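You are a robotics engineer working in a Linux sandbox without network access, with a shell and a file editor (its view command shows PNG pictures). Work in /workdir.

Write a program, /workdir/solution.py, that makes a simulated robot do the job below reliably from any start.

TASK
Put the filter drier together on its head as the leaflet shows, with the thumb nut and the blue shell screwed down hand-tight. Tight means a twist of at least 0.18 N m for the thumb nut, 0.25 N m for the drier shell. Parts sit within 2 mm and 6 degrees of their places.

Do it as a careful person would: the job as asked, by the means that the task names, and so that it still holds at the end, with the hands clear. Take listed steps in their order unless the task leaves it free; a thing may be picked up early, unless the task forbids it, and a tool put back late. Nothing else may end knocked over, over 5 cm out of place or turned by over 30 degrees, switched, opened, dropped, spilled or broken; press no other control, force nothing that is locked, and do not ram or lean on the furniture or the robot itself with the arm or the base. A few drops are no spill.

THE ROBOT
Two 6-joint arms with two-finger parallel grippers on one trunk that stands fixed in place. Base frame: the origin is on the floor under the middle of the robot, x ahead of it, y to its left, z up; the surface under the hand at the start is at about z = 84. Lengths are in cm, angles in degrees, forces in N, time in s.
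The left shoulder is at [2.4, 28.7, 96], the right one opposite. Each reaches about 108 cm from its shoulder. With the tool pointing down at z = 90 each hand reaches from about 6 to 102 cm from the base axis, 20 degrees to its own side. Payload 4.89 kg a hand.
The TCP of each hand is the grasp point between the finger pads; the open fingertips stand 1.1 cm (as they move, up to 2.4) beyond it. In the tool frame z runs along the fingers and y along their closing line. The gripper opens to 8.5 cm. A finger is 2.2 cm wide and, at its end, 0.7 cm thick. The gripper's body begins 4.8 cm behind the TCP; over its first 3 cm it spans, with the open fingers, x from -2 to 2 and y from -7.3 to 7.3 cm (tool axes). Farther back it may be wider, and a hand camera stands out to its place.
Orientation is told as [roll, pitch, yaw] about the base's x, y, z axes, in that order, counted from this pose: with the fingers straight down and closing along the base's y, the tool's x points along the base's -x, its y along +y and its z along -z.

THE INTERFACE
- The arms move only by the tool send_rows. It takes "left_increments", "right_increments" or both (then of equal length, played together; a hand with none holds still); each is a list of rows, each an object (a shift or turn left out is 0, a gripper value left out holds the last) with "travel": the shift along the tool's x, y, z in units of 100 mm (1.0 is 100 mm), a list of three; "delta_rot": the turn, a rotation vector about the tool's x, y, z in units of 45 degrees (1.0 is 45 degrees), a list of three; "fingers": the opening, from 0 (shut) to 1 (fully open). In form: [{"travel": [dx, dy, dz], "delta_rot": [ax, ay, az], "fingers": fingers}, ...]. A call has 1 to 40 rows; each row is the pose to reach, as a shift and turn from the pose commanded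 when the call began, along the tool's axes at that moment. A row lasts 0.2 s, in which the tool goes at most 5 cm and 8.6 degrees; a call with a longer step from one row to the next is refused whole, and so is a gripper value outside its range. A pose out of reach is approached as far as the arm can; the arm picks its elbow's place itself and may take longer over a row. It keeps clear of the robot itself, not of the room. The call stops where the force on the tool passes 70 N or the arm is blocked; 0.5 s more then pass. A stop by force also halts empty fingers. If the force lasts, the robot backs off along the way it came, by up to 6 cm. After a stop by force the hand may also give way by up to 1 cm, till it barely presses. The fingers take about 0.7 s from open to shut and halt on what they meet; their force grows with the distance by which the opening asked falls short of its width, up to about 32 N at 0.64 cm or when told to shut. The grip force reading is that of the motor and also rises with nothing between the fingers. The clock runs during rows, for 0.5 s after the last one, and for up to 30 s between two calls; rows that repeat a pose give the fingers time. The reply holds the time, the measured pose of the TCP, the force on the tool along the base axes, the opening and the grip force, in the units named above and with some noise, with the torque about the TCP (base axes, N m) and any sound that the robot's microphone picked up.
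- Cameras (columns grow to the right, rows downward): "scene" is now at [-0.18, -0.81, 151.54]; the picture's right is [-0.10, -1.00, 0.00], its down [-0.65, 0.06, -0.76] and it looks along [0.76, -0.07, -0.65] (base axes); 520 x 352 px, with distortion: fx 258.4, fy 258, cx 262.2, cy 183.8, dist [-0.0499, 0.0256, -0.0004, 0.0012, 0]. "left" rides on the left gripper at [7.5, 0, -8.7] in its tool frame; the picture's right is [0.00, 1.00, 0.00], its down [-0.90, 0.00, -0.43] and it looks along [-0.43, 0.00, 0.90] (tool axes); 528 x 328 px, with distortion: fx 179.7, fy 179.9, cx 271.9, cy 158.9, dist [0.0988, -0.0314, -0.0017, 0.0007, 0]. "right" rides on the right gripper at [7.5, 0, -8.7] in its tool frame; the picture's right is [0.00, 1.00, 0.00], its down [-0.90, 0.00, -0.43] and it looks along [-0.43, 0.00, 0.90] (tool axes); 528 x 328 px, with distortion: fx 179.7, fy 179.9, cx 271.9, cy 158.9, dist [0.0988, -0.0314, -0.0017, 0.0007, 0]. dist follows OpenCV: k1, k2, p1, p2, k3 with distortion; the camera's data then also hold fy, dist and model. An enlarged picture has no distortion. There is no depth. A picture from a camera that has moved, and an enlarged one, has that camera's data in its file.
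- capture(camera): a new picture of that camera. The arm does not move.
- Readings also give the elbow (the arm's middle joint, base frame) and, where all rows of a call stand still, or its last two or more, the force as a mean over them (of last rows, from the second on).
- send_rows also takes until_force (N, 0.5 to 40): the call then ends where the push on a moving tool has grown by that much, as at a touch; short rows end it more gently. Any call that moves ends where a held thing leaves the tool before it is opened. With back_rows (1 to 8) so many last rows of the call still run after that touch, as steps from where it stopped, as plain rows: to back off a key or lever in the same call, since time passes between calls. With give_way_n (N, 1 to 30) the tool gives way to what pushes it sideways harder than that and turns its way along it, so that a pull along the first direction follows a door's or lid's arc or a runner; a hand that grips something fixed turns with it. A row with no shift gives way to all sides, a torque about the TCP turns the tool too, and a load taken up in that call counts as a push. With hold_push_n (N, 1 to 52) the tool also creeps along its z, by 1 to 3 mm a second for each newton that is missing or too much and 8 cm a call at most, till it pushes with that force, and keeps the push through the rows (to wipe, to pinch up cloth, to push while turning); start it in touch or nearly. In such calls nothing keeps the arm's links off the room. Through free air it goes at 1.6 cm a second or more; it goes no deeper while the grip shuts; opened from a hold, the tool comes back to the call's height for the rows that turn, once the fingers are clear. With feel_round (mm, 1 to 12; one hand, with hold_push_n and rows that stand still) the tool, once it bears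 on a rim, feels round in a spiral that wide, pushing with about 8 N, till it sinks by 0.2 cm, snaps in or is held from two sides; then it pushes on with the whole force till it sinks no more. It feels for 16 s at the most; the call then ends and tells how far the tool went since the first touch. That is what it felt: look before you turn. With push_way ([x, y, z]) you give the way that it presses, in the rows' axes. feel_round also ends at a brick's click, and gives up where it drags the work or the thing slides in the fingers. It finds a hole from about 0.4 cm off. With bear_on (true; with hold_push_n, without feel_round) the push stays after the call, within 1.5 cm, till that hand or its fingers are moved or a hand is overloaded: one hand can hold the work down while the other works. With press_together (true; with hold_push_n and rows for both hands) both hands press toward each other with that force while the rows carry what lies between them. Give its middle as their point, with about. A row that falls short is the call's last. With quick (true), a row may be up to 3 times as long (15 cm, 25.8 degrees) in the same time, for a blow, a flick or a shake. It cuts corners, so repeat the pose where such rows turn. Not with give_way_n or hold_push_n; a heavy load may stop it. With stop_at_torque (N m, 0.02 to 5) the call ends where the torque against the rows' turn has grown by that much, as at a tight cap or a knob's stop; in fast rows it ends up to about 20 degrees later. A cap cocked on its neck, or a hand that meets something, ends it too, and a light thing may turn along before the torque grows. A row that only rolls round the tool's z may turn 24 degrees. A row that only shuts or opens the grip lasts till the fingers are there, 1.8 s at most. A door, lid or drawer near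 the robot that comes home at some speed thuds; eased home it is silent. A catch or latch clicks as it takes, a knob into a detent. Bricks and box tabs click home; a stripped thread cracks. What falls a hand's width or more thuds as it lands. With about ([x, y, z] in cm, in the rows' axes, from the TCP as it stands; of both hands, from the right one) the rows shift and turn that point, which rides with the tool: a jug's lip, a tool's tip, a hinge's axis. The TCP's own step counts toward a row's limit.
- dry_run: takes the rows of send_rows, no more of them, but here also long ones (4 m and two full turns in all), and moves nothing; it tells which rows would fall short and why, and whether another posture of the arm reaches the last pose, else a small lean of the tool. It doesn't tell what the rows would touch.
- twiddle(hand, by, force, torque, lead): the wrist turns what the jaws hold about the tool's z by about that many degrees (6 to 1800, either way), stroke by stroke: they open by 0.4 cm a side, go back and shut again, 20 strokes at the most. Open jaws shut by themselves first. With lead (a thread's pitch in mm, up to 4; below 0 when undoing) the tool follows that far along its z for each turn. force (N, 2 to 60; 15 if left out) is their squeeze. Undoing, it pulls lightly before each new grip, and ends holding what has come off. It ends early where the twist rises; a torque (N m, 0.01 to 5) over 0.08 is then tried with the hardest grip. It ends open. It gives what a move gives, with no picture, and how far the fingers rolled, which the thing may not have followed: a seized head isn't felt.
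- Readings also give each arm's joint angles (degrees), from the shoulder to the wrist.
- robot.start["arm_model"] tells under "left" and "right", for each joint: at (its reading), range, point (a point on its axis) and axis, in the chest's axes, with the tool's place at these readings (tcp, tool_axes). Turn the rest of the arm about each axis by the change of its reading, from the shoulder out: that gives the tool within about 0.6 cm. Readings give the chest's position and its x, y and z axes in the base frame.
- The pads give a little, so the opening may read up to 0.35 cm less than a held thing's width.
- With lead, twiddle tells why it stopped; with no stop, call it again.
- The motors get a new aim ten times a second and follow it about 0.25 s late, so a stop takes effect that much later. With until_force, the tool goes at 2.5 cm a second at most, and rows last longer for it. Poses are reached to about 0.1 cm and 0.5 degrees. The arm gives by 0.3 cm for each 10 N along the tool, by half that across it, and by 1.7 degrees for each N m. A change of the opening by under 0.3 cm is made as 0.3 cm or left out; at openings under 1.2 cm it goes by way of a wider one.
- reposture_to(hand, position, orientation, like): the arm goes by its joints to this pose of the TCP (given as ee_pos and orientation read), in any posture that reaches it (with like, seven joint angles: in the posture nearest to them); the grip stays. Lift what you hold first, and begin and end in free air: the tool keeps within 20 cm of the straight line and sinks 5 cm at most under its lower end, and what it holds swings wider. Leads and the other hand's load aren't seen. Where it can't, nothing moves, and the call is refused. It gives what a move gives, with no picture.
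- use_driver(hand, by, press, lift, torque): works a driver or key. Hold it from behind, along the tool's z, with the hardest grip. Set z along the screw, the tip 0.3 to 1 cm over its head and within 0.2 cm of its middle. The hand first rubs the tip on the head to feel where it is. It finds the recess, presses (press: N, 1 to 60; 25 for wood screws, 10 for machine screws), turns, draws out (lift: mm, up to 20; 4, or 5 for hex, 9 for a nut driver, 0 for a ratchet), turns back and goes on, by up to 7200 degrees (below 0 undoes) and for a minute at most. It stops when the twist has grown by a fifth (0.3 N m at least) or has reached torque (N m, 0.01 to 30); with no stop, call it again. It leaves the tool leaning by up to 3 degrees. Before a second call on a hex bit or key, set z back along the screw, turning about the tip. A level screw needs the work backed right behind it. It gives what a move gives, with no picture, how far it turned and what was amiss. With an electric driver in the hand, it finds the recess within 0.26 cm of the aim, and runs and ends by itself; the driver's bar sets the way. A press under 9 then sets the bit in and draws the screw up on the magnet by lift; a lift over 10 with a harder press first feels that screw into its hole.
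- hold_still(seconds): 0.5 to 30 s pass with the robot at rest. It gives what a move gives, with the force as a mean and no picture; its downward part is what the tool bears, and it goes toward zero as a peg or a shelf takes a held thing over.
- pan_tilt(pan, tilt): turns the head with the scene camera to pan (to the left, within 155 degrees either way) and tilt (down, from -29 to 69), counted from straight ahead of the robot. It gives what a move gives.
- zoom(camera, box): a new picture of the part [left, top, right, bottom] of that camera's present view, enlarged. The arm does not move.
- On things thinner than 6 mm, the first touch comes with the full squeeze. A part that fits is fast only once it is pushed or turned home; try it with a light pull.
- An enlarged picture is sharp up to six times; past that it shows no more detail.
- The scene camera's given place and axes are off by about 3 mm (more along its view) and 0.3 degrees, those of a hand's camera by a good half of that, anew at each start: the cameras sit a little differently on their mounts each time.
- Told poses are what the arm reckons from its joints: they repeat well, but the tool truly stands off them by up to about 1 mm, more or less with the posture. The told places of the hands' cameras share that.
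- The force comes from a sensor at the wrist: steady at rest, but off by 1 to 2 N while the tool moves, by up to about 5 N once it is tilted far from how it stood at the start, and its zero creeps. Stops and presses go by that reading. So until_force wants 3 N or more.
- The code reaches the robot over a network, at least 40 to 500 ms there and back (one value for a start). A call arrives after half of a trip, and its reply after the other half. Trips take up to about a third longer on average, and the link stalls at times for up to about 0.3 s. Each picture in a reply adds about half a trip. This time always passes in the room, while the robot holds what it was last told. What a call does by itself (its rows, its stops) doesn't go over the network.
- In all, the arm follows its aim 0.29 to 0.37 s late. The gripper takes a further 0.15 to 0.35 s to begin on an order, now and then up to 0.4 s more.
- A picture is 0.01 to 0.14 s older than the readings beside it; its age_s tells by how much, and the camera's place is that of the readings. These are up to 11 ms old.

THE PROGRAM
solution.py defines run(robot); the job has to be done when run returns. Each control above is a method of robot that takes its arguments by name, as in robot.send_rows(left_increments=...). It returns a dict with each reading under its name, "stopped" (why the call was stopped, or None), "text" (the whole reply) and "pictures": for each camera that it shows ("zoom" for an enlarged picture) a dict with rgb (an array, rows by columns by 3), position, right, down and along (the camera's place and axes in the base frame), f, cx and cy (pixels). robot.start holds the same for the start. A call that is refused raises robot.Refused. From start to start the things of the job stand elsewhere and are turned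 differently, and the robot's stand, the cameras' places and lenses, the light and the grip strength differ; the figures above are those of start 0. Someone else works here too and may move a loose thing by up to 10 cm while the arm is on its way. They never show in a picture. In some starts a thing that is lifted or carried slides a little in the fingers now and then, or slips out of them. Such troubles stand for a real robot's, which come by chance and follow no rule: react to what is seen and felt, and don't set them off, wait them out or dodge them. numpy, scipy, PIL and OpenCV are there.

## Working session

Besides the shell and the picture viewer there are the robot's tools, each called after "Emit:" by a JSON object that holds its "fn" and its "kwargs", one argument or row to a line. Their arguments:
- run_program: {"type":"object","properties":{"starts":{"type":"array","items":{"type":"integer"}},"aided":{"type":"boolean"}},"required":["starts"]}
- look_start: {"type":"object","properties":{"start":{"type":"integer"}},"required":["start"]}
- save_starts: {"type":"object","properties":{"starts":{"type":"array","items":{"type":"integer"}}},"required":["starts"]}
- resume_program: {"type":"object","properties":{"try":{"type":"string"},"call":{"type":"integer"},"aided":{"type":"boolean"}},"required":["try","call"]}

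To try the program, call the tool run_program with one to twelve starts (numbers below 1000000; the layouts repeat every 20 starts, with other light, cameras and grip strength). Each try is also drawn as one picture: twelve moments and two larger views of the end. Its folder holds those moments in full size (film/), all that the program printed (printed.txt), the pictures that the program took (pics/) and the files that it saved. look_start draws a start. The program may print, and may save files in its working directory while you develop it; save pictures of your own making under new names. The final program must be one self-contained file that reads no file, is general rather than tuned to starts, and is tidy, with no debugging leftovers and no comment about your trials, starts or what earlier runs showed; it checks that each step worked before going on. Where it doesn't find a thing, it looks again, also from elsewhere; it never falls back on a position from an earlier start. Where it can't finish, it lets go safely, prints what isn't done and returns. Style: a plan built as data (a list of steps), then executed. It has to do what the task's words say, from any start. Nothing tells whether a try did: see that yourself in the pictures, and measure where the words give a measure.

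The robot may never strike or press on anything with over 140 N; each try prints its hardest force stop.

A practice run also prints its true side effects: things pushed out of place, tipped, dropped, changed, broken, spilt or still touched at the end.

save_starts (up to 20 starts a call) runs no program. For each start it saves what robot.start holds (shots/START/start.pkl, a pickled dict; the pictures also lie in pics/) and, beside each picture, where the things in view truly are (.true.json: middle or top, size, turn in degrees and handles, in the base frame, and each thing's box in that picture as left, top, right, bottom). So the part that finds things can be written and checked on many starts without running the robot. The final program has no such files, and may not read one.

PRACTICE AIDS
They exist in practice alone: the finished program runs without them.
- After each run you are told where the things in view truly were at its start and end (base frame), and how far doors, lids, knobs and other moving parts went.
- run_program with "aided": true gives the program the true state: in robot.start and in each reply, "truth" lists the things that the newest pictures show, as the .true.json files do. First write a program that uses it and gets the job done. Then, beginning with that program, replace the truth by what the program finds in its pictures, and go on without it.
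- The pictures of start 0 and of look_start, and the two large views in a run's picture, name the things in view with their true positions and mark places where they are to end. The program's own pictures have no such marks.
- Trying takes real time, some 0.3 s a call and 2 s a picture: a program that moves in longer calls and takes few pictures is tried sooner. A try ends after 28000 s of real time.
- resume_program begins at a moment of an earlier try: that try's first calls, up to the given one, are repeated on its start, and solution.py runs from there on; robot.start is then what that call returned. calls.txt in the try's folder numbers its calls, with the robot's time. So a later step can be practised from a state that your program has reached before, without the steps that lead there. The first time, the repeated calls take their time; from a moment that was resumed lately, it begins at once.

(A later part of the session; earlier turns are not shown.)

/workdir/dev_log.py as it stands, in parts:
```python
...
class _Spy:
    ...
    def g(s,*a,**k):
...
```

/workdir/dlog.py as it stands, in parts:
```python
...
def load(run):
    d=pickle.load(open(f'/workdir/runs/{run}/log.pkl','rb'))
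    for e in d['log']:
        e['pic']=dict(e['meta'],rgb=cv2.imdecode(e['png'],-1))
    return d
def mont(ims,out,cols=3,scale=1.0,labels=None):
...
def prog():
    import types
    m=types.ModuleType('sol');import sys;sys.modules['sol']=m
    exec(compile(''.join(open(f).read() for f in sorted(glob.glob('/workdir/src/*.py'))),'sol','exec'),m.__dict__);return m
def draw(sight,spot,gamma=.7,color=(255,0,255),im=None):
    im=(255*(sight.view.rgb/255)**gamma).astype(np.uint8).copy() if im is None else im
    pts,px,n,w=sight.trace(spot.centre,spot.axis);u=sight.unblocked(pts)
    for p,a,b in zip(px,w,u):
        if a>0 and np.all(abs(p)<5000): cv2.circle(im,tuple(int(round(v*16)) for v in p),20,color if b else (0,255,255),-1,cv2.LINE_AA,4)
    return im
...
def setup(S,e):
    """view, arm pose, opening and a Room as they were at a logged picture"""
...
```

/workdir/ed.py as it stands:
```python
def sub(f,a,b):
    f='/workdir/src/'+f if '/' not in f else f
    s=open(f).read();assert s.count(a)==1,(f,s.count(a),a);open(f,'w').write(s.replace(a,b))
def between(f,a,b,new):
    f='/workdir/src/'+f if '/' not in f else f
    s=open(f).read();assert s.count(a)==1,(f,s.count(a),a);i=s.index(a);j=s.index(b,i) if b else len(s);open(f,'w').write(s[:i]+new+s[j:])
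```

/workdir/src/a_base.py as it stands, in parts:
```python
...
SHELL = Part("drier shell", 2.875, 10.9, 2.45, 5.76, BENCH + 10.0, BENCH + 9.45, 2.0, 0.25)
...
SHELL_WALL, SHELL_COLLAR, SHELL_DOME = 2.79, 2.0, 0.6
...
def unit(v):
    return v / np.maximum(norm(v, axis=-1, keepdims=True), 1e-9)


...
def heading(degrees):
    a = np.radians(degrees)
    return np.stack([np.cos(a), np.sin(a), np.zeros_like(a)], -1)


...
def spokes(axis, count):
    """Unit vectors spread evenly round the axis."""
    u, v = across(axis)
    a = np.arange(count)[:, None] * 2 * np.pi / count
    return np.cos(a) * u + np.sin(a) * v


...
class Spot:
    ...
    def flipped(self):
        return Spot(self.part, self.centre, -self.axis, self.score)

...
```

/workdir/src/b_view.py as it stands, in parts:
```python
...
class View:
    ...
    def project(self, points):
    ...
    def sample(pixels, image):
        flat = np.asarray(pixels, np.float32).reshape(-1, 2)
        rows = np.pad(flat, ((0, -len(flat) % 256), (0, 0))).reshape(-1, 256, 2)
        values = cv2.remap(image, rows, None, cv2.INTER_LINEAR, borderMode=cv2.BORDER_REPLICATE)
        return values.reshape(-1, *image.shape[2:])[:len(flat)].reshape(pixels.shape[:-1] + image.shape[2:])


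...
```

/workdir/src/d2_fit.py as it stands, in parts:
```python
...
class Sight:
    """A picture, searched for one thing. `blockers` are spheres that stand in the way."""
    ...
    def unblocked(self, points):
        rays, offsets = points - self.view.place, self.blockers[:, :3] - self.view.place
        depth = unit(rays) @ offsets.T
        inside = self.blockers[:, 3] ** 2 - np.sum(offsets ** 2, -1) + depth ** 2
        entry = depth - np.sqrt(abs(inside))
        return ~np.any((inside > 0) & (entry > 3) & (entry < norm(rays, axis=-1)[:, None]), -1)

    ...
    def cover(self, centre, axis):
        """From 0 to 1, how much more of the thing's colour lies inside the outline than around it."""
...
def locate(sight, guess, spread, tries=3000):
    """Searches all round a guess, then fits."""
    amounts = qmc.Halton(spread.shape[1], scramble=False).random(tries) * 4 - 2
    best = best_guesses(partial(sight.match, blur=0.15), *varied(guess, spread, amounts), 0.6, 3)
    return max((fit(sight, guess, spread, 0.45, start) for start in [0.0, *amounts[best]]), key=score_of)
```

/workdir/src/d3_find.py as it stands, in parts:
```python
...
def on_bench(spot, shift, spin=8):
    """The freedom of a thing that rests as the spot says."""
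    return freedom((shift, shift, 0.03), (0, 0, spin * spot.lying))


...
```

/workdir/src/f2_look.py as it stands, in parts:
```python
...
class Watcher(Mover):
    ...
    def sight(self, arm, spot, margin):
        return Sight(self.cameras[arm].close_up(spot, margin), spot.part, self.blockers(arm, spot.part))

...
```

Emit:
{"fn": "run_program", "kwargs": {
  "starts": [2,5,3,6,8,9,11,12],
  "aided": true
}}

```text
start 2: the program ran to its end; ended at 700 s after 230 calls; force stops 0; side effects: none; picture: runs/015_start2/film.png
truly, at the start (base frame, cm): sealing ring middle [51.2, 15.5, 85.7], turned -91.0 degrees; strainer middle [53.3, -17.6, 84.6], turned -47.0 degrees; desiccant core middle [47.5, -1.5, 87.0], turned 90.0 degrees; thumb nut middle [61.7, 15.9, 84.7], turned -177.0 degrees; drier shell middle [41.3, 10.0, 86.9], turned -53.0 degrees; left carton flap middle [76.3, -37.5, 108.1], turned to 100.0 degrees (shut 0.0, open 190.0); vice jaw middle [41.0, 41.0, 91.0], slid to 0.0 (shut 0.0, open 8.0); vice screw bar middle [33.5, 41.0, 88.6], turned to 0.0 degrees (shut 0.0, open 200.0); back carton flap middle [93.1, -32.3, 108.1], turned to 104.0 degrees (shut 0.0, open 190.0)
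truly, at the end (base frame, cm): sealing ring middle [60.0, 1.9, 87.8], turned -75.0 degrees; strainer middle [60.0, 2.0, 89.6], turned 17.0 degrees; desiccant core middle [60.0, 1.9, 93.2], turned 90.0 degrees; thumb nut middle [60.0, 2.0, 96.9], turned -173.0 degrees; drier shell middle [60.0, 2.0, 93.4], turned 159.0 degrees; vice jaw middle [41.0, 41.0, 91.0], slid to 0.0 (shut 0.0, open 8.0); vice screw bar middle [33.5, 41.0, 88.6], turned to 0.0 degrees (shut 0.0, open 200.0); left carton flap middle [76.3, -37.5, 108.1], turned to 100.0 degrees (shut 0.0, open 190.0)
truly, parts that move: left carton flap turns from 0 (shut) to 190 (open) degrees: 100 at the start, 100 to 100 on the way, 100 at the end; vice jaw slides from 0 (shut) to 80 (open) mm: 0 at the start, 0 to 0 on the way, 0 at the end; vice screw bar turns from 0 (shut) to 200 (open) degrees: 0 at the start, 0 to 0 on the way, 0 at the end; back carton flap turns from 0 (shut) to 190 (open) degrees: 104 at the start, 104 to 104 on the way, 104 at the end
The filter drier is assembled and tight.

start 5: the program ran to its end; ended at 526 s after 305 calls; force stops 0; side effects: fd seal on the floor; picture: runs/015_start5/film.png
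truly, at the start (base frame, cm): sealing ring middle [51.0, 21.0, 85.7], turned -90.0 degrees; strainer middle [48.8, 14.2, 84.6], turned -29.0 degrees; desiccant core middle [53.7, -2.7, 87.0], turned 18.0 degrees; thumb nut middle [47.0, 7.4, 84.7], turned 14.0 degrees; drier shell middle [51.8, -13.0, 86.9], turned 33.0 degrees; left carton flap middle [76.3, -32.5, 108.1], turned to 100.0 degrees (shut 0.0, open 190.0); vice jaw middle [41.0, 46.0, 91.0], slid to 0.0 (shut 0.0, open 8.0); vice screw bar middle [33.5, 46.0, 88.6], turned to 0.0 degrees (shut 0.0, open 200.0); back carton flap middle [93.1, -27.3, 108.1], turned to 104.0 degrees (shut 0.0, open 190.0); front carton flap middle [86.1, -46.8, 108.3], turned to 98.0 degrees (shut 0.0, open 190.0)
truly, at the end (base frame, cm): sealing ring middle [290.2, 131.0, 2.9], turned 179.0 degrees; strainer middle [48.8, 14.2, 84.6], turned -29.0 degrees; desiccant core middle [53.7, -2.7, 87.0], turned 18.0 degrees; thumb nut middle [47.0, 7.4, 84.7], turned 14.0 degrees; drier shell middle [51.8, -13.0, 86.9], turned 33.0 degrees; vice jaw middle [41.0, 46.0, 91.0], slid to 0.0 (shut 0.0, open 8.0); vice screw bar middle [33.5, 46.0, 88.6], turned to 0.0 degrees (shut 0.0, open 200.0)
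truly, parts that move: left carton flap turns from 0 (shut) to 190 (open) degrees: 100 at the start, 100 to 100 on the way, 100 at the end; vice jaw slides from 0 (shut) to 80 (open) mm: 0 at the start, 0 to 0 on the way, 0 at the end; vice screw bar turns from 0 (shut) to 200 (open) degrees: 0 at the start, 0 to 0 on the way, 0 at the end; back carton flap turns from 0 (shut) to 190 (open) degrees: 104 at the start, 104 to 104 on the way, 104 at the end; front carton flap turns from 0 (shut) to 190 (open) degrees: 98 at the start, 98 to 98 on the way, 98 at the end
put the sealing ring on: the sealing ring has to be put down and taken anew
put the sealing ring on: the sealing ring has to be put down and taken anew
put the sealing ring on: the fingers did not get a hold on the sealing ring
put the sealing ring on: the sealing ring is nowhere to be seen
put the sealing ring on: the sealing ring is nowhere to be seen
put the sealing ring on: the sealing ring is nowhere to be seen
put the sealing ring on: the sealing ring is nowhere to be seen
put the sealing ring on: the sealing ring is nowhere to be seen
put the sealing ring on: the sealing ring is nowhere to be seen
put the sealing ring on: the sealing ring is nowhere to be seen
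Not done: put the sealing ring on; put the strainer on; put the desiccant core on; put the thumb nut on; screw the thumb nut down; put the shell on; screw the shell down; take the hands clear

start 3: the program ran to its end; ended at 1448 s after 607 calls; force stops 0; side effects: none; picture: runs/015_start3/film.png
truly, at the start (base frame, cm): sealing ring middle [66.0, 11.0, 85.7], turned -90.0 degrees; strainer middle [63.8, -0.7, 84.6], turned 90.0 degrees; desiccant core middle [80.6, 7.0, 87.0], turned -126.0 degrees; thumb nut middle [57.9, -3.5, 84.7], turned -177.0 degrees; drier shell middle [76.8, -13.6, 86.9], turned 157.0 degrees; vice jaw middle [56.0, 36.0, 91.0], slid to 0.0 (shut 0.0, open 8.0); vice screw bar middle [48.5, 36.0, 88.6], turned to 0.0 degrees (shut 0.0, open 200.0)
truly, at the end (base frame, cm): sealing ring middle [75.0, -3.0, 87.8], turned 84.0 degrees; strainer middle [75.0, -3.0, 89.6], turned 69.0 degrees; desiccant core middle [75.0, -3.1, 93.2], turned -141.0 degrees; thumb nut middle [75.0, -3.0, 96.9], turned -176.0 degrees; drier shell middle [76.8, -13.6, 86.9], turned 157.0 degrees; vice screw bar middle [48.5, 36.0, 88.6], turned to 0.0 degrees (shut 0.0, open 200.0); vice jaw middle [56.0, 36.0, 91.0], slid to 0.0 (shut 0.0, open 8.0)
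truly, parts that move: vice jaw slides from 0 (shut) to 80 (open) mm: 0 at the start, 0 to 0 on the way, 0 at the end; vice screw bar turns from 0 (shut) to 200 (open) degrees: 0 at the start, 0 to 0 on the way, 0 at the end; left carton flap turns from 0 (shut) to 190 (open) degrees: 100 at the start, 100 to 100 on the way, 100 at the end; back carton flap turns from 0 (shut) to 190 (open) degrees: 104 at the start, 104 to 104 on the way, 104 at the end; front carton flap turns from 0 (shut) to 190 (open) degrees: 98 at the start, 98 to 98 on the way, 98 at the end; right carton flap turns from 0 (shut) to 190 (open) degrees: 96 at the start, 96 to 96 on the way, 96 at the end; manual cover turns from 0 (shut) to 180 (open) degrees: -0 at the start, -0 to -0 on the way, -0 at the end
put the sealing ring on: the sealing ring slipped out of the fingers
put the sealing ring on: the fingers did not get a hold on the sealing ring
put the shell on: no hand can take the drier shell where it lies
put the shell on: no hand can take the drier shell where it lies
put the shell on: no hand can take the drier shell where it lies
put the shell on: no hand can take the drier shell where it lies
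put the shell on: the drier shell is not where it was seen
put the shell on: no hand can take the drier shell where it lies
put the shell on: the fingers did not get a hold on the drier shell
put the shell on: no hand can take the drier shell where it lies
put the shell on: the fingers did not get a hold on the drier shell
put the shell on: no hand can take the drier shell where it lies
Not done: put the shell on; screw the shell down; take the hands clear

start 6: the program ran to its end; ended at 680 s after 228 calls; force stops 0; side effects: none; picture: runs/015_start6/film.png
truly, at the start (base frame, cm): sealing ring middle [61.0, 6.0, 85.7], turned -90.0 degrees; strainer middle [51.7, -2.5, 84.6], turned -78.0 degrees; desiccant core middle [60.1, -16.8, 87.0], turned -170.0 degrees; thumb nut middle [77.1, -16.9, 84.7], turned 13.0 degrees; drier shell middle [72.5, -29.2, 86.9], turned -56.0 degrees; left carton flap middle [86.3, -47.5, 108.1], turned to 100.0 degrees (shut 0.0, open 190.0); vice jaw middle [51.0, 31.0, 91.0], slid to 0.0 (shut 0.0, open 8.0); vice screw bar middle [43.5, 31.0, 88.6], turned to 0.0 degrees (shut 0.0, open 200.0); back carton flap middle [103.1, -42.3, 108.1], turned to 104.0 degrees (shut 0.0, open 190.0)
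truly, at the end (base frame, cm): sealing ring middle [70.0, -8.0, 87.8], turned -75.0 degrees; strainer middle [70.0, -8.0, 89.6], turned -153.0 degrees; desiccant core middle [70.1, -8.0, 93.2], turned -171.0 degrees; drier shell middle [70.0, -8.0, 93.4], turned -74.0 degrees; vice screw bar middle [43.5, 31.0, 88.6], turned to 0.0 degrees (shut 0.0, open 200.0); vice jaw middle [51.0, 31.0, 91.0], slid to 0.0 (shut 0.0, open 8.0)
truly, parts that move: left carton flap turns from 0 (shut) to 190 (open) degrees: 100 at the start, 100 to 100 on the way, 100 at the end; vice jaw slides from 0 (shut) to 80 (open) mm: 0 at the start, 0 to 0 on the way, 0 at the end; vice screw bar turns from 0 (shut) to 200 (open) degrees: 0 at the start, 0 to 0 on the way, 0 at the end; back carton flap turns from 0 (shut) to 190 (open) degrees: 104 at the start, 104 to 104 on the way, 104 at the end; front carton flap turns from 0 (shut) to 190 (open) degrees: 98 at the start, 98 to 98 on the way, 98 at the end; manual cover turns from 0 (shut) to 180 (open) degrees: -0 at the start, -0 to -0 on the way, -0 at the end; right carton flap turns from 0 (shut) to 190 (open) degrees: 96 at the start, 96 to 96 on the way, 96 at the end
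The filter drier is assembled and tight.

start 8: the program ran to its end; ended at 706 s after 241 calls; force stops 0; side effects: none; picture: runs/015_start8/film.png
truly, at the start (base frame, cm): sealing ring middle [71.0, 6.0, 85.7], turned -90.0 degrees; strainer middle [82.1, 17.8, 84.6], turned -131.0 degrees; desiccant core middle [88.6, -2.0, 87.0], turned 94.0 degrees; thumb nut middle [64.4, -4.4, 84.7], turned 122.0 degrees; drier shell middle [83.0, 5.6, 86.9], turned 176.0 degrees; vice jaw middle [61.0, 31.0, 91.0], slid to 0.0 (shut 0.0, open 8.0); vice screw bar middle [53.5, 31.0, 88.6], turned to 0.0 degrees (shut 0.0, open 200.0)
truly, at the end (base frame, cm): sealing ring middle [80.0, -8.0, 87.8], turned -76.0 degrees; strainer middle [80.0, -8.0, 89.6], turned -147.0 degrees; thumb nut middle [80.0, -8.0, 96.9], turned 138.0 degrees; drier shell middle [80.0, -8.0, 93.4], turned -165.0 degrees; vice screw bar middle [53.5, 31.0, 88.6], turned to 0.0 degrees (shut 0.0, open 200.0); vice jaw middle [61.0, 31.0, 91.0], slid to 0.0 (shut 0.0, open 8.0)
truly, parts that move: vice jaw slides from 0 (shut) to 80 (open) mm: 0 at the start, 0 to 0 on the way, 0 at the end; vice screw bar turns from 0 (shut) to 200 (open) degrees: 0 at the start, 0 to 0 on the way, 0 at the end; left carton flap turns from 0 (shut) to 190 (open) degrees: 100 at the start, 100 to 100 on the way, 100 at the end; back carton flap turns from 0 (shut) to 190 (open) degrees: 104 at the start, 104 to 104 on the way, 104 at the end
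put the desiccant core on: the desiccant core is not where it was seen
The filter drier is assembled and tight.

start 9: the program ran to its end; ended at 686 s after 227 calls; force stops 0; side effects: none; picture: runs/015_start9/film.png
truly, at the start (base frame, cm): sealing ring middle [51.3, 10.5, 85.7], turned -87.0 degrees; strainer middle [53.6, 20.3, 84.6], turned -124.0 degrees; desiccant core middle [67.2, 0.5, 87.0], turned 133.0 degrees; thumb nut middle [59.6, 7.1, 84.7], turned 113.0 degrees; drier shell middle [53.3, -13.5, 86.9], turned -42.0 degrees; vice jaw middle [41.0, 36.0, 91.0], slid to 0.0 (shut 0.0, open 8.0); vice screw bar middle [33.5, 36.0, 88.6], turned to 0.0 degrees (shut 0.0, open 200.0); left carton flap middle [76.3, -42.5, 108.1], turned to 100.0 degrees (shut 0.0, open 190.0)
truly, at the end (base frame, cm): sealing ring middle [60.0, -3.0, 87.8], turned -69.0 degrees; strainer middle [60.0, -3.0, 89.6], turned 146.0 degrees; desiccant core middle [60.1, -3.0, 93.2], turned 118.0 degrees; thumb nut middle [60.0, -3.0, 96.9], turned 159.0 degrees; drier shell middle [60.0, -3.0, 93.4], turned -150.0 degrees; vice jaw middle [41.0, 36.0, 91.0], slid to 0.0 (shut 0.0, open 8.0); vice screw bar middle [33.5, 36.0, 88.6], turned to 0.0 degrees (shut 0.0, open 200.0); left carton flap middle [76.3, -42.5, 108.1], turned to 100.0 degrees (shut 0.0, open 190.0)
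truly, parts that move: vice jaw slides from 0 (shut) to 80 (open) mm: 0 at the start, 0 to 0 on the way, 0 at the end; vice screw bar turns from 0 (shut) to 200 (open) degrees: 0 at the start, 0 to 0 on the way, 0 at the end; left carton flap turns from 0 (shut) to 190 (open) degrees: 100 at the start, 100 to 100 on the way, 100 at the end; back carton flap turns from 0 (shut) to 190 (open) degrees: 104 at the start, 104 to 104 on the way, 104 at the end
The filter drier is assembled and tight.

start 11: the program ran to its end; ended at 798 s after 273 calls; force stops 0; side effects: none; picture: runs/015_start11/film.png
truly, at the start (base frame, cm): sealing ring middle [55.9, 11.3, 85.7], turned -84.0 degrees; strainer middle [65.4, -21.9, 84.6], turned 154.0 degrees; desiccant core middle [49.3, -3.5, 87.0], turned 48.0 degrees; thumb nut middle [48.3, 19.5, 84.7], turned 163.0 degrees; drier shell middle [53.5, -28.0, 86.9], turned -35.0 degrees; left carton flap middle [81.3, -42.5, 108.1], turned to 100.0 degrees (shut 0.0, open 190.0); vice jaw middle [46.0, 36.0, 91.0], slid to 0.0 (shut 0.0, open 8.0); vice screw bar middle [38.5, 36.0, 88.6], turned to 0.0 degrees (shut 0.0, open 200.0)
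truly, at the end (base frame, cm): sealing ring middle [65.0, -3.0, 87.8], turned -89.0 degrees; strainer middle [65.0, -3.0, 89.6], turned 161.0 degrees; desiccant core middle [65.0, -3.0, 93.2], turned 48.0 degrees; thumb nut middle [65.0, -3.0, 96.8], turned 161.0 degrees; drier shell middle [65.0, -3.0, 93.4], turned -157.0 degrees; vice jaw middle [46.0, 36.0, 91.0], slid to 0.0 (shut 0.0, open 8.0); vice screw bar middle [38.5, 36.0, 88.6], turned to 0.0 degrees (shut 0.0, open 200.0)
truly, parts that move: left carton flap turns from 0 (shut) to 190 (open) degrees: 100 at the start, 100 to 100 on the way, 100 at the end; vice jaw slides from 0 (shut) to 80 (open) mm: 0 at the start, 0 to 0 on the way, 0 at the end; vice screw bar turns from 0 (shut) to 200 (open) degrees: 0 at the start, 0 to 0 on the way, 0 at the end; back carton flap turns from 0 (shut) to 190 (open) degrees: 104 at the start, 104 to 104 on the way, 104 at the end; front carton flap turns from 0 (shut) to 190 (open) degrees: 98 at the start, 98 to 98 on the way, 98 at the end
put the strainer on: the strainer slipped out of the fingers
The filter drier is assembled and tight.

start 12: the program ran to its end; ended at 913 s after 297 calls; force stops 0; side effects: none; picture: runs/015_start12/film.png
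truly, at the start (base frame, cm): sealing ring middle [65.8, 10.3, 85.7], turned -93.0 degrees; strainer middle [59.4, 1.9, 84.6], turned 47.0 degrees; desiccant core middle [87.4, 2.3, 87.0], turned -163.0 degrees; thumb nut middle [62.0, -5.2, 84.7], turned -177.0 degrees; drier shell middle [75.9, 11.8, 86.9], turned 67.0 degrees; vice jaw middle [56.0, 36.0, 91.0], slid to 0.0 (shut 0.0, open 8.0); vice screw bar middle [48.5, 36.0, 88.6], turned to 0.0 degrees (shut 0.0, open 200.0)
truly, at the end (base frame, cm): sealing ring middle [75.0, -3.0, 87.8], turned -92.0 degrees; strainer middle [75.0, -3.0, 89.6], turned -51.0 degrees; desiccant core middle [75.0, -3.0, 93.2], turned -177.0 degrees; thumb nut middle [75.0, -3.0, 96.9], turned -159.0 degrees; drier shell middle [75.0, -3.0, 93.4], turned 151.0 degrees; vice screw bar middle [48.5, 36.0, 88.6], turned to 0.0 degrees (shut 0.0, open 200.0); vice jaw middle [56.0, 36.0, 91.0], slid to 0.0 (shut 0.0, open 8.0)
truly, parts that move: vice jaw slides from 0 (shut) to 80 (open) mm: 0 at the start, 0 to 0 on the way, 0 at the end; vice screw bar turns from 0 (shut) to 200 (open) degrees: 0 at the start, 0 to 0 on the way, 0 at the end; left carton flap turns from 0 (shut) to 190 (open) degrees: 100 at the start, 100 to 100 on the way, 100 at the end; back carton flap turns from 0 (shut) to 190 (open) degrees: 104 at the start, 104 to 104 on the way, 104 at the end
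put the thumb nut on: the thumb nut slipped out of the fingers
put the thumb nut on: the thumb nut slipped out of the fingers
The filter drier is assembled and tight.
```

```bash
cd /workdir; grep -v "pick_out" runs/015_start5/detail.txt | sed -n 3,40p | cut -c1-200; echo; grep -v "pick_out" runs/015_start3/detail.txt | sed -n 4,34p | cut -c1-200
```

```text
18-40 t=80 calibrate: [('left', array([59.98,  6.91, 84.  ]), array([ 0.06, -0.12,  0.04,  0.1 ,  0.05, -0.1 ])), ('right', array([60.02,  6.84, 84.  ]), array([ 0.15, -0.09,  0.08,  0.07, -0.04,  0.0
40-48 t=87 find ring: [50.96 20.88 85.7 ] tilt 0 az 0 sc 0.89 | err [-0.04 -0.12 -0.  ] tilt 0 yaw -90.0
48-48 t=87 plan_grasp ring: right tilt 28 cost 0.3
50-51 t=105 look_at r ring: [51.04 20.86 85.7 ] tilt 0 az 0 sc 0.90 | err [ 0.04 -0.14  0.  ] tilt 0 yaw -90.0
48-59 t=118 pick_up ring: done
59-60 t=118 look_in_hand r: [51.07 20.82 89.67] tilt 7 az -87 sc 0.85 | err [ 0.07  0.02 -0.13] tilt 6 yaw -89.0 open 0.69
40-60 t=118 put_on ring !! the sealing ring has to be put down and taken anew
      [63 t=130] send_rows: stopped in row 23 (right hand): the force on the tool changed by as much as
61-65 t=134 put_down r: done
60-65 t=134 recover: done
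65-73 t=140 find ring: [50.96 20.86 85.7 ] tilt 0 az 0 sc 0.89 | err [-0.04 -0.14 -0.  ] tilt 0 yaw -89.0
73-78 t=162 measure_freely ring: [51.   20.9  85.69] tilt 0 az 0 sc 0.88 | err [ 0.   -0.1  -0.01] tilt 0 yaw -89.0
78-78 t=162 plan_grasp ring: right tilt 28 cost 0.3
82-83 t=179 look_at r ring: [51.06 20.8  85.69] tilt 0 az 0 sc 0.91 | err [ 0.06 -0.2  -0.01] tilt 0 yaw -89.0
78-89 t=190 pick_up ring: done
89-90 t=190 look_in_hand r: [51.04 20.68 89.92] tilt 9 az -93 sc 0.90 | err [ 0.04 -0.12  0.02] tilt 9 yaw -88.0 open 0.64
65-90 t=190 put_on ring !! the sealing ring has to be put down and taken anew
      [93 t=202] send_rows: stopped in row 21 (right hand): the force on the tool changed by as much as
91-95 t=206 put_down r: done
90-95 t=206 recover: done
95-103 t=212 find ring: [50.95 20.88 85.7 ] tilt 0 az 0 sc 0.89 | err [-0.05 -0.12 -0.  ] tilt 0 yaw -81.0
103-108 t=233 measure_freely ring: [51.01 20.91 85.69] tilt 0 az 0 sc 0.88 | err [ 0.01 -0.09 -0.01] tilt 0 yaw -81.0
108-108 t=233 plan_grasp ring: right tilt 28 cost 0.3
112-113 t=250 look_at r ring: [51.05 20.84 85.69] tilt 0 az 0 sc 0.90 | err [ 0.05 -0.16 -0.01] tilt 0 yaw -81.0
      [119 t=260] send_rows: stopped in row 1 (right hand): the held thing left the tool; the commanded 
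      [121 t=263] send_rows:  heard: thud, thud, thud, thud
108-121 t=263 pick_up ring !! the fingers did not get a hold on the sealing ring
121-122 t=267 recover: done
122-148 t=304 find ring !! the sealing ring is nowhere to be seen
148-148 t=304 recover: done
148-174 t=340 find ring !! the sealing ring is nowhere to be seen
174-174 t=340 recover: done
174-200 t=376 find ring !! the sealing ring is nowhere to be seen
200-200 t=376 recover: done
200-226 t=411 find ring !! the sealing ring is nowhere to be seen
226-226 t=411 recover: done
226-252 t=448 find ring !! the sealing ring is nowhere to be seen
252-252 t=448 recover: done

40-48 t=93 find ring: [65.97 11.03 85.71] tilt 0 az 0 sc 0.90 | err [-0.03  0.03  0.01] tilt 0 yaw -90.0
48-48 t=93 plan_grasp ring: right tilt 28 cost 0.0
50-51 t=110 look_at r ring: [65.96 10.78 85.7 ] tilt 0 az 0 sc 0.85 | err [-0.04 -0.22 -0.  ] tilt 0 yaw -90.0
      [57 t=120] send_rows: stopped in row 3 (right hand): the held thing left the tool; the commanded 
48-57 t=120 pick_up ring !! the sealing ring slipped out of the fingers
57-58 t=124 recover: done
58-66 t=130 find ring: [65.66 11.03 85.71] tilt 0 az 0 sc 0.90 | err [-0.04  0.03  0.01] tilt 0 yaw -82.0
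66-71 t=151 measure_freely ring: [65.74 10.97 85.69] tilt 0 az 0 sc 0.87 | err [ 0.04 -0.03 -0.01] tilt 0 yaw -82.0
71-71 t=151 plan_grasp ring: right tilt 28 cost 0.0
75-76 t=167 look_at r ring: [65.66 10.8  85.68] tilt 0 az 0 sc 0.86 | err [-0.04 -0.2  -0.02] tilt 0 yaw -82.0
71-85 t=182 pick_up ring !! the fingers did not get a hold on the sealing ring
85-86 t=186 recover: done
86-94 t=191 find ring: [65.71 10.94 85.71] tilt 0 az 0 sc 0.90 | err [0.01 0.04 0.01] tilt 0 yaw -83.0
94-99 t=212 measure_freely ring: [65.78 10.86 85.7 ] tilt 0 az 0 sc 0.89 | err [ 0.08 -0.04 -0.  ] tilt 0 yaw -83.0
99-99 t=212 plan_grasp ring: left tilt 28 cost 0.0
101-102 t=218 look_at l ring: [65.8 10.8 85.7] tilt 0 az 0 sc 0.88 | err [ 0.1 -0.1 -0. ] tilt 0 yaw -83.0
99-109 t=230 pick_up ring: done
109-110 t=230 look_in_hand l: [65.78 10.71 89.8 ] tilt 6 az -88 sc 0.86 | err [-0.02 -0.09 -0.1 ] tilt 6 yaw -84.0 open 0.65
112-113 t=239 look_in_hand l: [ 75.25  -2.89 100.25] tilt 1 az 41 sc 0.88 | err [0.05 0.01 0.05] tilt 1 yaw 83.0 open 0.65
116-119 t=252 sink l: True z 89.30 end 89.35 xy [0.04 0.01]
121-123 t=262 inspect ring: [75.02 -3.09 88.31] tilt 11 az -87 sc 0.80 | err [ 0.02 -0.09 -0.19] tilt 12 yaw 82.0
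123-131 t=279 press_ring ring: done
131-133 t=284 inspect ring: [75.04 -3.03 87.71] tilt 0 az 137 sc 0.76 | err [ 0.04 -0.03 -0.09] tilt 0 yaw 84.0
86-133 t=284 put_on ring: done
133-141 t=290 find strainer: [63.72 -0.68 84.61] tilt 0 az 0 sc 0.82 | err [-0.08  0.02  0.01] tilt 0 yaw 90.0
141-141 t=290 plan_grasp strainer: right tilt 20 cost 0.7
143-144 t=309 look_at r strainer: [63.76 -0.81 84.6 ] tilt 0 az 0 sc 0.83 | err [-0.04 -0.11  0.  ] tilt 0 yaw 90.0
141-151 t=322 pick_up strainer: done
151-152 t=322 look_in_hand r: [63.82 -0.79 88.54] tilt 0 az -150 sc 0.80 | err [-0.08 -0.09 -0.06] tilt 0 yaw 90.0 open 4.25
153-154 t=327 look_in_hand r: [ 75.    -3.11 100.5 ] tilt 0 az 152 sc 0.80 | err [-0.   -0.01 -0.1 ] tilt 0 yaw 75.0 open 4.25
157-160 t=340 sink r: True z 91.06 end 91.18 xy [0.06 0.  ]
```

```bash
cd /workdir && grep -n "shell" runs/015_start3/detail.txt | grep -v "pick_out shell: 0" | sed -n 2,22p | cut -c1-170; echo; grep -B8 -A9 '!!' runs/015_start11/detail.txt | grep -v "pick_out.*: 0" | cut -c1-170;  echo; grep -B3 -A8 '!!' runs/015_start12/detail.txt | grep -v "pick_out.*: 0" | cut -c1-170; grep -h "feel\|False\|mouth_score\|inspect ring\|press_ring" runs/015*/detail.txt | cut -c1-260 | awk '/mouth/{printf "%s ", $4; next}1'
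```

```text
95:242-250 t=653 find shell: [ 76.85 -13.8   86.88] tilt 90 az 158 sc 0.74 | err [ 0.05 -0.2  -0.02] tilt 90 yaw 157.0
98:250-255 t=670 tell_ends shell: [ 76.85 -13.8   86.88] tilt 90 az 158 sc 0.74 | err [ 0.05 -0.2  -0.02] tilt 90 yaw 157.0
99:255-255 t=670 plan_grasp shell !! no hand can take the drier shell where it lies
101:264-264 t=678 pick_out shell: [ 76.86 -13.8   86.88] tilt 90 az 158 sc 0.49 | err [ 0.06 -0.2  -0.02] tilt 90 yaw 157.0
102:267-267 t=687 pick_out shell: [ 76.54 -13.69  86.88] tilt 90 az 159 sc 0.46 | err [-0.26 -0.09 -0.02] tilt 90 yaw 157.0
103:270-270 t=694 pick_out shell: [75.35  0.61 86.88] tilt 90 az 2 sc 0.36 | err [-1.45 14.21 -0.02] tilt 90 yaw 157.0
104:273-273 t=700 pick_out shell: [ 76.99 -13.93  86.88] tilt 90 az -22 sc 0.48 | err [ 0.19 -0.33 -0.02] tilt 90 yaw 157.0
105:276-276 t=706 pick_out shell: [77.14 -2.04 86.88] tilt 90 az -94 sc 0.33 | err [ 0.34 11.56 -0.02] tilt 90 yaw 157.0
106:279-279 t=712 pick_out shell: [ 97.81 -21.95  86.88] tilt 90 az 77 sc 0.54 | err [21.01 -8.35 -0.02] tilt 90 yaw 157.0
107:282-282 t=718 pick_out shell: [72.09 -2.19 86.88] tilt 90 az 90 sc 0.43 | err [-4.71 11.41 -0.02] tilt 90 yaw 157.0
108:256-282 t=718 find shell: [ 97.81 -21.95  86.88] tilt 90 az 77 sc 0.54 | err [21.01 -8.35 -0.02] tilt 90 yaw 157.0
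109:282-287 t=733 measure_freely shell: [ 96.92 -21.89  87.52] tilt 86 az 78 sc 0.58 | err [20.12 -8.29  0.62] tilt 90 yaw 157.0
110:287-291 t=739 tell_ends shell: [ 96.92 -21.89  87.52] tilt 86 az 78 sc 0.58 | err [20.12 -8.29  0.62] tilt 90 yaw 157.0
111:291-291 t=739 plan_grasp shell !! no hand can take the drier shell where it lies
113:300-300 t=749 pick_out shell: [ 76.8  -13.79  86.88] tilt 90 az 158 sc 0.49 | err [-0.   -0.19 -0.02] tilt 90 yaw 157.0
114:303-303 t=758 pick_out shell: [75.02 -0.21 86.88] tilt 90 az 0 sc 0.47 | err [-1.78 13.39 -0.02] tilt 90 yaw 157.0
115:306-306 t=764 pick_out shell: [75.36  0.61 86.88] tilt 90 az 2 sc 0.36 | err [-1.44 14.21 -0.02] tilt 90 yaw 157.0
116:309-309 t=770 pick_out shell: [ 77.03 -13.93  86.88] tilt 90 az -22 sc 0.48 | err [ 0.23 -0.33 -0.02] tilt 90 yaw 157.0
117:312-312 t=777 pick_out shell: [77.21 -1.97 86.88] tilt 90 az 88 sc 0.30 | err [ 0.41 11.63 -0.02] tilt 90 yaw 157.0
118:315-315 t=783 pick_out shell: [ 76.7  -13.73  86.88] tilt 90 az 157 sc 0.52 | err [-0.1  -0.13 -0.02] tilt 90 yaw 157.0
119:318-318 t=790 pick_out shell: [72.13 -2.82 86.88] tilt 90 az -91 sc 0.44 | err [-4.67 10.78 -0.02] tilt 90 yaw 157.0

83-91 t=180 find strainer: [ 65.33 -21.78  84.6 ] tilt 0 az 0 sc 0.84 | err [-0.07  0.12  0.  ] tilt 0 yaw 154.0
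91-91 t=180 plan_grasp strainer: left tilt 20 cost 0.7
93-94 t=198 look_at l strainer: [ 65.36 -21.87  84.6 ] tilt 0 az 0 sc 0.88 | err [-0.04  0.03 -0.  ] tilt 0 yaw 154.0
      [102 t=212] send_rows: stopped in row 6 (left hand): the held thing left the tool; the commanded p
91-102 t=212 pick_up strainer !! the strainer slipped out of the fingers
102-103 t=216 recover: done
111-111 t=222 pick_out strainer: [ 65.25 -21.76  84.6 ] tilt 0 az 0 sc 0.82 | err [-0.05  0.14  0.  ] tilt 0 yaw 147.0
103-111 t=222 find strainer: [ 65.25 -21.76  84.6 ] tilt 0 az 0 sc 0.82 | err [-0.05  0.14  0.  ] tilt 0 yaw 147.0
111-116 t=247 measure_freely strainer: [ 65.3  -21.82  84.6 ] tilt 0 az 0 sc 0.86 | err [-0.    0.08  0.  ] tilt 0 yaw 147.0
116-116 t=247 plan_grasp strainer: left tilt 20 cost 0.7
120-121 t=268 look_at l strainer: [ 65.27 -21.89  84.6 ] tilt 0 az 0 sc 0.88 | err [-0.03  0.01  0.  ] tilt 0 yaw 147.0

164-164 t=378 plan_grasp nut: right tilt 0 cost 0.0
166-167 t=393 look_at r nut: [61.98 -5.25 84.65] tilt 0 az 0 sc 0.81 | err [-0.02 -0.05 -0.05] tilt 0 yaw -177.0
      [174 t=406] send_rows: stopped in row 6 (right hand): the held thing left the tool; the commanded 
164-174 t=406 pick_up nut !! the thumb nut slipped out of the fingers
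174-175 t=410 recover: done
183-183 t=415 pick_out nut: [62.02 -5.29 84.65] tilt 0 az 0 sc 0.85 | err [ 0.02 -0.09 -0.05] tilt 0 yaw -175.0
175-183 t=415 find nut: [62.02 -5.29 84.65] tilt 0 az 0 sc 0.85 | err [ 0.02 -0.09 -0.05] tilt 0 yaw -175.0
183-188 t=436 measure_freely nut: [62.02 -5.35 84.65] tilt 0 az 0 sc 0.85 | err [ 0.02 -0.15 -0.05] tilt 0 yaw -175.0
188-188 t=436 plan_grasp nut: right tilt 0 cost 0.0
190-191 t=448 look_at r nut: [62.02 -5.32 84.65] tilt 0 az 0 sc 0.81 | err [ 0.02 -0.12 -0.05] tilt 0 yaw -175.0
      [197 t=460] send_rows: stopped in row 5 (right hand): the held thing left the tool; the commanded 
188-197 t=460 pick_up nut !! the thumb nut slipped out of the fingers
197-198 t=464 recover: done
206-206 t=468 pick_out nut: [61.98 -5.43 84.65] tilt 0 az 0 sc 0.85 | err [-0.02 -0.03 -0.05] tilt 0 yaw -175.0
198-206 t=468 find nut: [61.98 -5.43 84.65] tilt 0 az 0 sc 0.85 | err [-0.02 -0.03 -0.05] tilt 0 yaw -175.0
206-211 t=490 measure_freely nut: [61.99 -5.48 84.65] tilt 0 az 0 sc 0.85 | err [-0.01 -0.08 -0.05] tilt 0 yaw -175.0
211-211 t=490 plan_grasp nut: right tilt 0 cost 0.0
213-214 t=502 look_at r nut: [61.99 -5.47 84.65] tilt 0 az 0 sc 0.81 | err [-0.01 -0.07 -0.05] tilt 0 yaw -175.0
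211-222 t=517 pick_up nut: done
71-73 t=151 inspect ring: [64.97 -2.91 88.22] tilt 10 az 41 sc 0.74 | err [-0.03  0.09 -0.18] tilt 11 yaw -84.0
73-81 t=170 press_ring ring: done
81-83 t=176 inspect ring: [64.99 -2.89 87.7 ] tilt 0 az 78 sc 0.69 | err [-0.01  0.11 -0.1 ] tilt 0 yaw -89.0
163-166 t=355 sink l: False z 93.51 end 93.20 xy [0.01 0.01]
166-167 t=360 feel_in l: False z 93.51 xy [-0.11 -0.01]
204-205 t=426 sink r: False z 98.28 end 97.60 xy [0.03 0.02]
205-207 t=431 feel_in r: True z 97.60 xy [-0.02  0.02]
0.91 0.45 70-72 t=156 inspect ring: [74.98 -3.13 88.21] tilt 8 az -101 sc 0.88 | err [-0.02 -0.03 -0.39] tilt 15 yaw -78.0
72-81 t=181 press_ring ring: done
81-83 t=186 inspect ring: [74.99 -3.06 87.66] tilt 0 az -109 sc 0.58 | err [-0.01 -0.06 -0.14] tilt 0 yaw -92.0
108-111 t=247 sink r: False z 90.03 end 89.60 xy [-0.01 -0.01]
111-112 t=265 feel_in r: False z 89.89 xy [0.05 0.08]
117-119 t=279 sink r: False z 92.79 end 89.60 xy [-0.03 -0.03]
119-120 t=304 feel_in r: True z 89.45 xy [0.05 0.03]
0.94 0.52 69-71 t=152 inspect ring: [60.07  1.91 87.64] tilt 1 az 111 sc 0.46 | err [ 0.07  0.01 -0.16] tilt 0 yaw -75.0
0.77 0.55 121-123 t=262 inspect ring: [75.02 -3.09 88.31] tilt 11 az -87 sc 0.80 | err [ 0.02 -0.09 -0.19] tilt 12 yaw 82.0
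123-131 t=279 press_ring ring: done
131-133 t=284 inspect ring: [75.04 -3.03 87.71] tilt 0 az 137 sc 0.76 | err [ 0.04 -0.03 -0.09] tilt 0 yaw 84.0
220-221 t=449 sink r: False z 98.27 end 97.60 xy [0.   0.05]
221-223 t=455 feel_in r: True z 97.59 xy [-0.02  0.02]
0.96 0.50 0.95 0.51 0.12 0.24 0.38 0.90 0.36 0.18 0.51 0.76 0.33 0.19 70-72 t=149 inspect ring: [70.01 -7.98 87.7 ] tilt 0 az -155 sc 0.74 | err [ 0.01  0.02 -0.1 ] tilt 0 yaw -75.0
0.95 0.40 68-70 t=139 inspect ring: [79.9  -8.02 87.71] tilt 0 az -69 sc 0.78 | err [-0.1  -0.02 -0.09] tilt 0 yaw -76.0
0.59 71-73 t=153 inspect ring: [60.12 -3.1  87.72] tilt 1 az 103 sc 0.78 | err [ 0.12 -0.1  -0.08] tilt 0 yaw -69.0
0.48 0.88 
```

```bash
cd /workdir && cat > t_a.py <<'E'
from dlog import *
S=prog();globals().update({k:v for k,v in vars(S).items() if not k.startswith('__')})
ims=[];L=[]
for run in ['014_start1']+['015_start%d'%k for k in (2,6,8,9,11,12)]:
    for e in load(run)['log']:
        if 'tell_ends' in e['tag']:
            v,pose,r,bl=setup(S,e);t=e['truth']['drier shell'];ax=heading(t['yaw'])
            ims.append(v.rgb);L.append(run[9:]+' %.2f'%(unit(np.array(t['centre'])-v.place)@ax))
mont(ims,'a.png',4,.7,L)
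E
python3 t_a.py; grep -A9 "plan_grasp strainer" runs/015_start12/detail.txt | cut -c1-330; grep -A12 "plan_grasp core" runs/015_start11/detail.txt | cut -c1-330
```

```text
91-91 t=192 plan_grasp strainer: right tilt 30 cost 1.0
93-94 t=212 look_at r strainer: [59.37  1.74 84.6 ] tilt 0 az 0 sc 0.90 | err [-0.03 -0.16 -0.  ] tilt 0 yaw 47.0
91-102 t=227 pick_up strainer: done
102-103 t=227 look_in_hand r: [59.41  1.73 88.58] tilt 0 az -39 sc 0.81 | err [ 0.01 -0.07 -0.02] tilt 0 yaw 47.0 open 4.28
104-105 t=233 look_in_hand r: [ 75.02  -3.19 100.47] tilt 0 az 143 sc 0.77 | err [ 0.02 -0.09 -0.03] tilt 1 yaw -46.0 open 4.24
      [111 t=247] send_rows: stopped in row 8 (right hand): the force on the tool changed by as much as 
108-111 t=247 sink r: False z 90.03 end 89.60 xy [-0.01 -0.01]
      [112 t=265] send_rows:  the right tool went since the first touch: [0.06, 0.1, -0.13]
111-112 t=265 feel_in r: False z 89.89 xy [0.05 0.08]
113-114 t=268 look_in_hand r: [75.08 -3.06 99.94] tilt 6 az 114 sc 0.80 | err [-0.02 -0.16 -0.06] tilt 0 yaw -49.0 open 4.2
148-148 t=310 plan_grasp core: left tilt 0 cost 0.0
150-151 t=327 look_at l core: [49.23 -3.46 87.  ] tilt 0 az 0 sc 0.76 | err [-0.07  0.04 -0.  ] tilt 0 yaw 48.0
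148-157 t=338 pick_up core: done
157-158 t=338 look_in_hand l: [49.18 -3.48 90.97] tilt 0 az -120 sc 0.82 | err [-0.12  0.02 -0.03] tilt 0 yaw 48.0 open 4.12
159-160 t=343 look_in_hand l: [ 65.02  -3.02 102.92] tilt 0 az -120 sc 0.80 | err [-0.08 -0.02  0.02] tilt 0 yaw 48.0 open 4.12
      [166 t=355] send_rows: stopped in row 9 (left hand): the force on the tool changed by as much as w
163-166 t=355 sink l: False z 93.51 end 93.20 xy [0.01 0.01]
      [167 t=360] send_rows: stopped in row 3 (left hand): it sank and bears again, or is held from two sides; the commanded pose is now the measured one the left tool went since the first touch: [-0.14, -0.01, 0.0]
166-167 t=360 feel_in l: False z 93.51 xy [-0.11 -0.01]
168-169 t=363 look_in_hand l: [ 64.84  -3.   102.6 ] tilt 1 az -176 sc 0.82 | err [-0.06 -0.    0.  ] tilt 0 yaw 48.0 open 4.12
172-175 t=376 sink l: True z 93.18 end 93.20 xy [-0.    0.02]
177-179 t=381 inspect core: [64.88 -2.94 93.36] tilt 0 az -7 sc 0.75 | err [-0.12  0.06  0.16] tilt 0 yaw 48.0
140-179 t=381 put_on core: done
```

View /workdir/v/a.png

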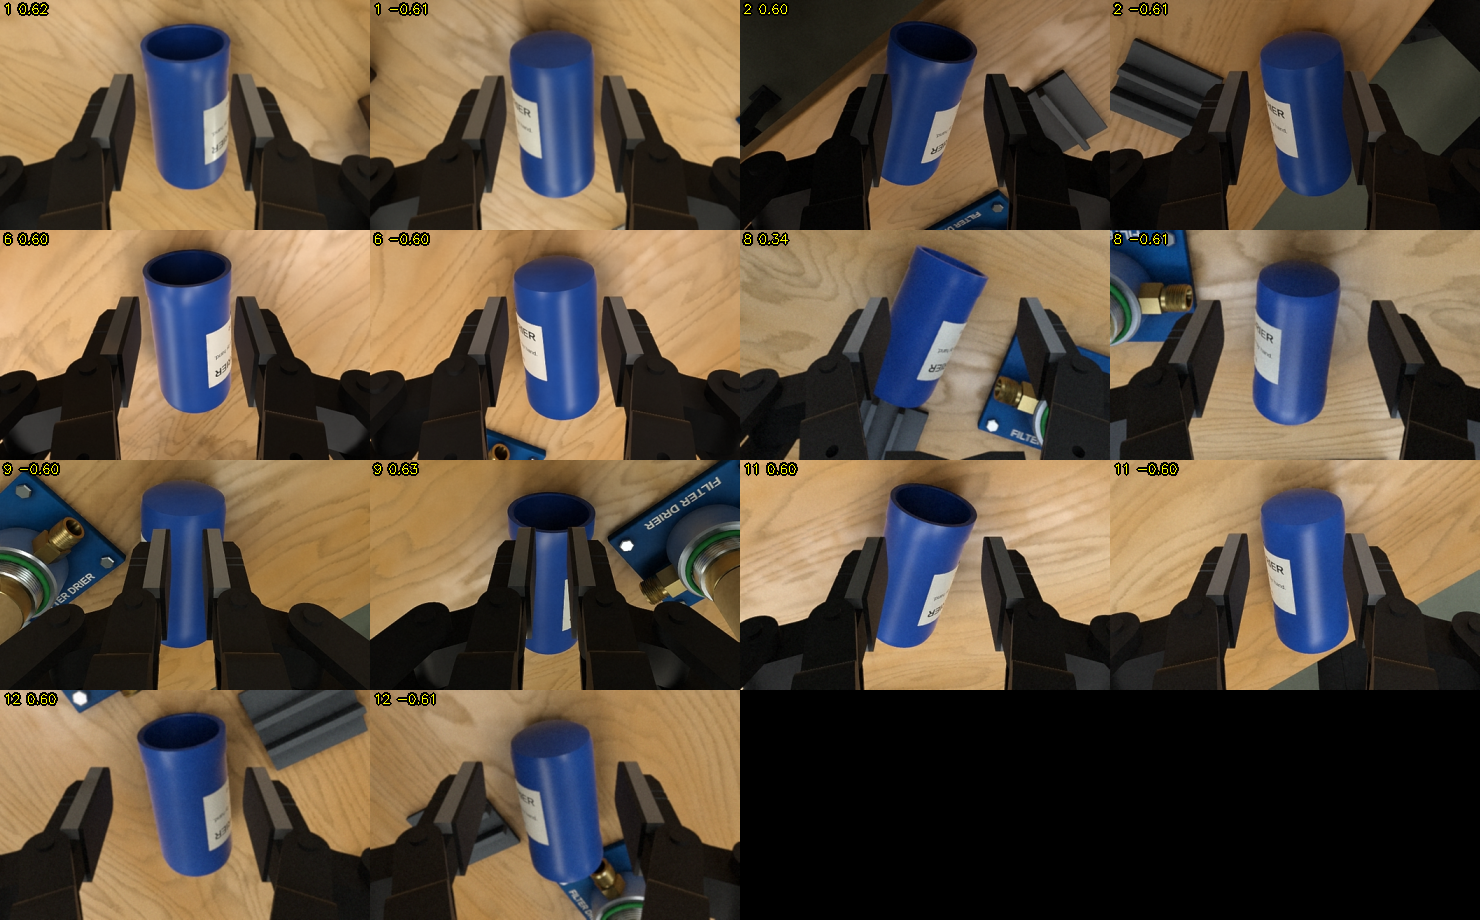

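```bash
cd /workdir && python3 - <<'E'
from ed import *
between('d3_find.py','def mouth_score','def find_clutter','''def hollowness(sight, shell):
    """How much darker than the wall beside it the shell's end is that is taken for its mouth."""
    end, eye = shell.centre - shell.axis * SHELL.height / 2, sight.view.place
    around = spokes(shell.axis, 48)
    inside = np.vstack([end + radius * around for radius in (0.5, 1.0, 1.5)])
    wall = np.vstack([end + level * shell.axis + SHELL_WALL * around[around @ unit(eye - end) > 0.2]
                      for level in (1.0, 1.5, 2.0, 2.5)])
    blue = [sight.view.sample(sight.view.project(points[sight.unblocked(points)]), sight.view.rgb)[:, 2]
            for points in (inside, wall)]
    return np.log((np.median(blue[1]) + 5) / (np.median(blue[0]) + 5))


''')
E
cat > t_a.py <<'E'
from dlog import *
S=prog();globals().update({k:v for k,v in vars(S).items() if not k.startswith('__')})
ims=[];L=[]
for run in ['014_start1']+['015_start%d'%k for k in (2,6,8,9,11,12)]:
    for e in load(run)['log']:
        if 'tell_ends' in e['tag']:
            v,pose,r,bl=setup(S,e);t=e['truth']['drier shell'];ax=heading(t['yaw']);g=r.spots[SHELL]
            if g.axis@(g.centre-v.place)<0: g=g.flipped()
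            s=Sight(v,SHELL,bl(SHELL));f=max((locate(s,x,on_bench(x,.6,5)) for x in(g,g.flipped())),key=score_of);f=f if f.axis@g.axis>0 else f.flipped()
            print(run[9:],'mouth' if ax@g.axis>0 else 'dome ','%.2f'%hollowness(s,f),'sc %.2f cover %.2f'%(f.score,s.cover(f.centre,f.axis)),end=' | ')
for e in load('015_start3')['log']:
    if 'shell' in e['tag'] and ('measure' in e['tag'] or 'look_at' in e['tag']):
        v,pose,r,bl=setup(S,e)
        if r.spots[SHELL].centre[1]>-15 and r.spots[SHELL].centre[1]<-12: continue
        s=Sight(v,SHELL,bl(SHELL));g=r.spots[SHELL];f=locate(s,g,on_bench(g,1));ims.append(draw(s,f));L.append('%s %.2f cover %.2f'%(f.centre.round(),f.score,s.cover(f.centre,f.axis)))
mont(ims[:8],'a.png',4,.7,L)
E
python3 t_a.py
```

```text
1 mouth 0.63 sc 0.86 cover 0.57 | 1 dome  0.40 sc 0.67 cover 0.58 | 2 mouth 1.41 sc 0.87 cover 0.54 | 2 dome  0.41 sc 0.68 cover 0.60 | 6 mouth 1.28 sc 0.91 cover 0.60 | 6 dome  0.60 sc 0.75 cover 0.54 | 8 mouth 0.23 sc 0.84 cover 0.62 | 8 dome  0.76 sc 0.68 cover 0.63 | 9 dome  0.26 sc 0.55 cover 0.33 | 9 mouth 1.26 sc 0.86 cover 0.41 | 11 mouth 1.15 sc 0.87 cover 0.52 | 11 dome  0.30 sc 0.70 cover 0.63 | 12 mouth 0.95 sc 0.86 cover 0.64 | 12 dome  0.66 sc 0.62 cover 0.46 | 
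```

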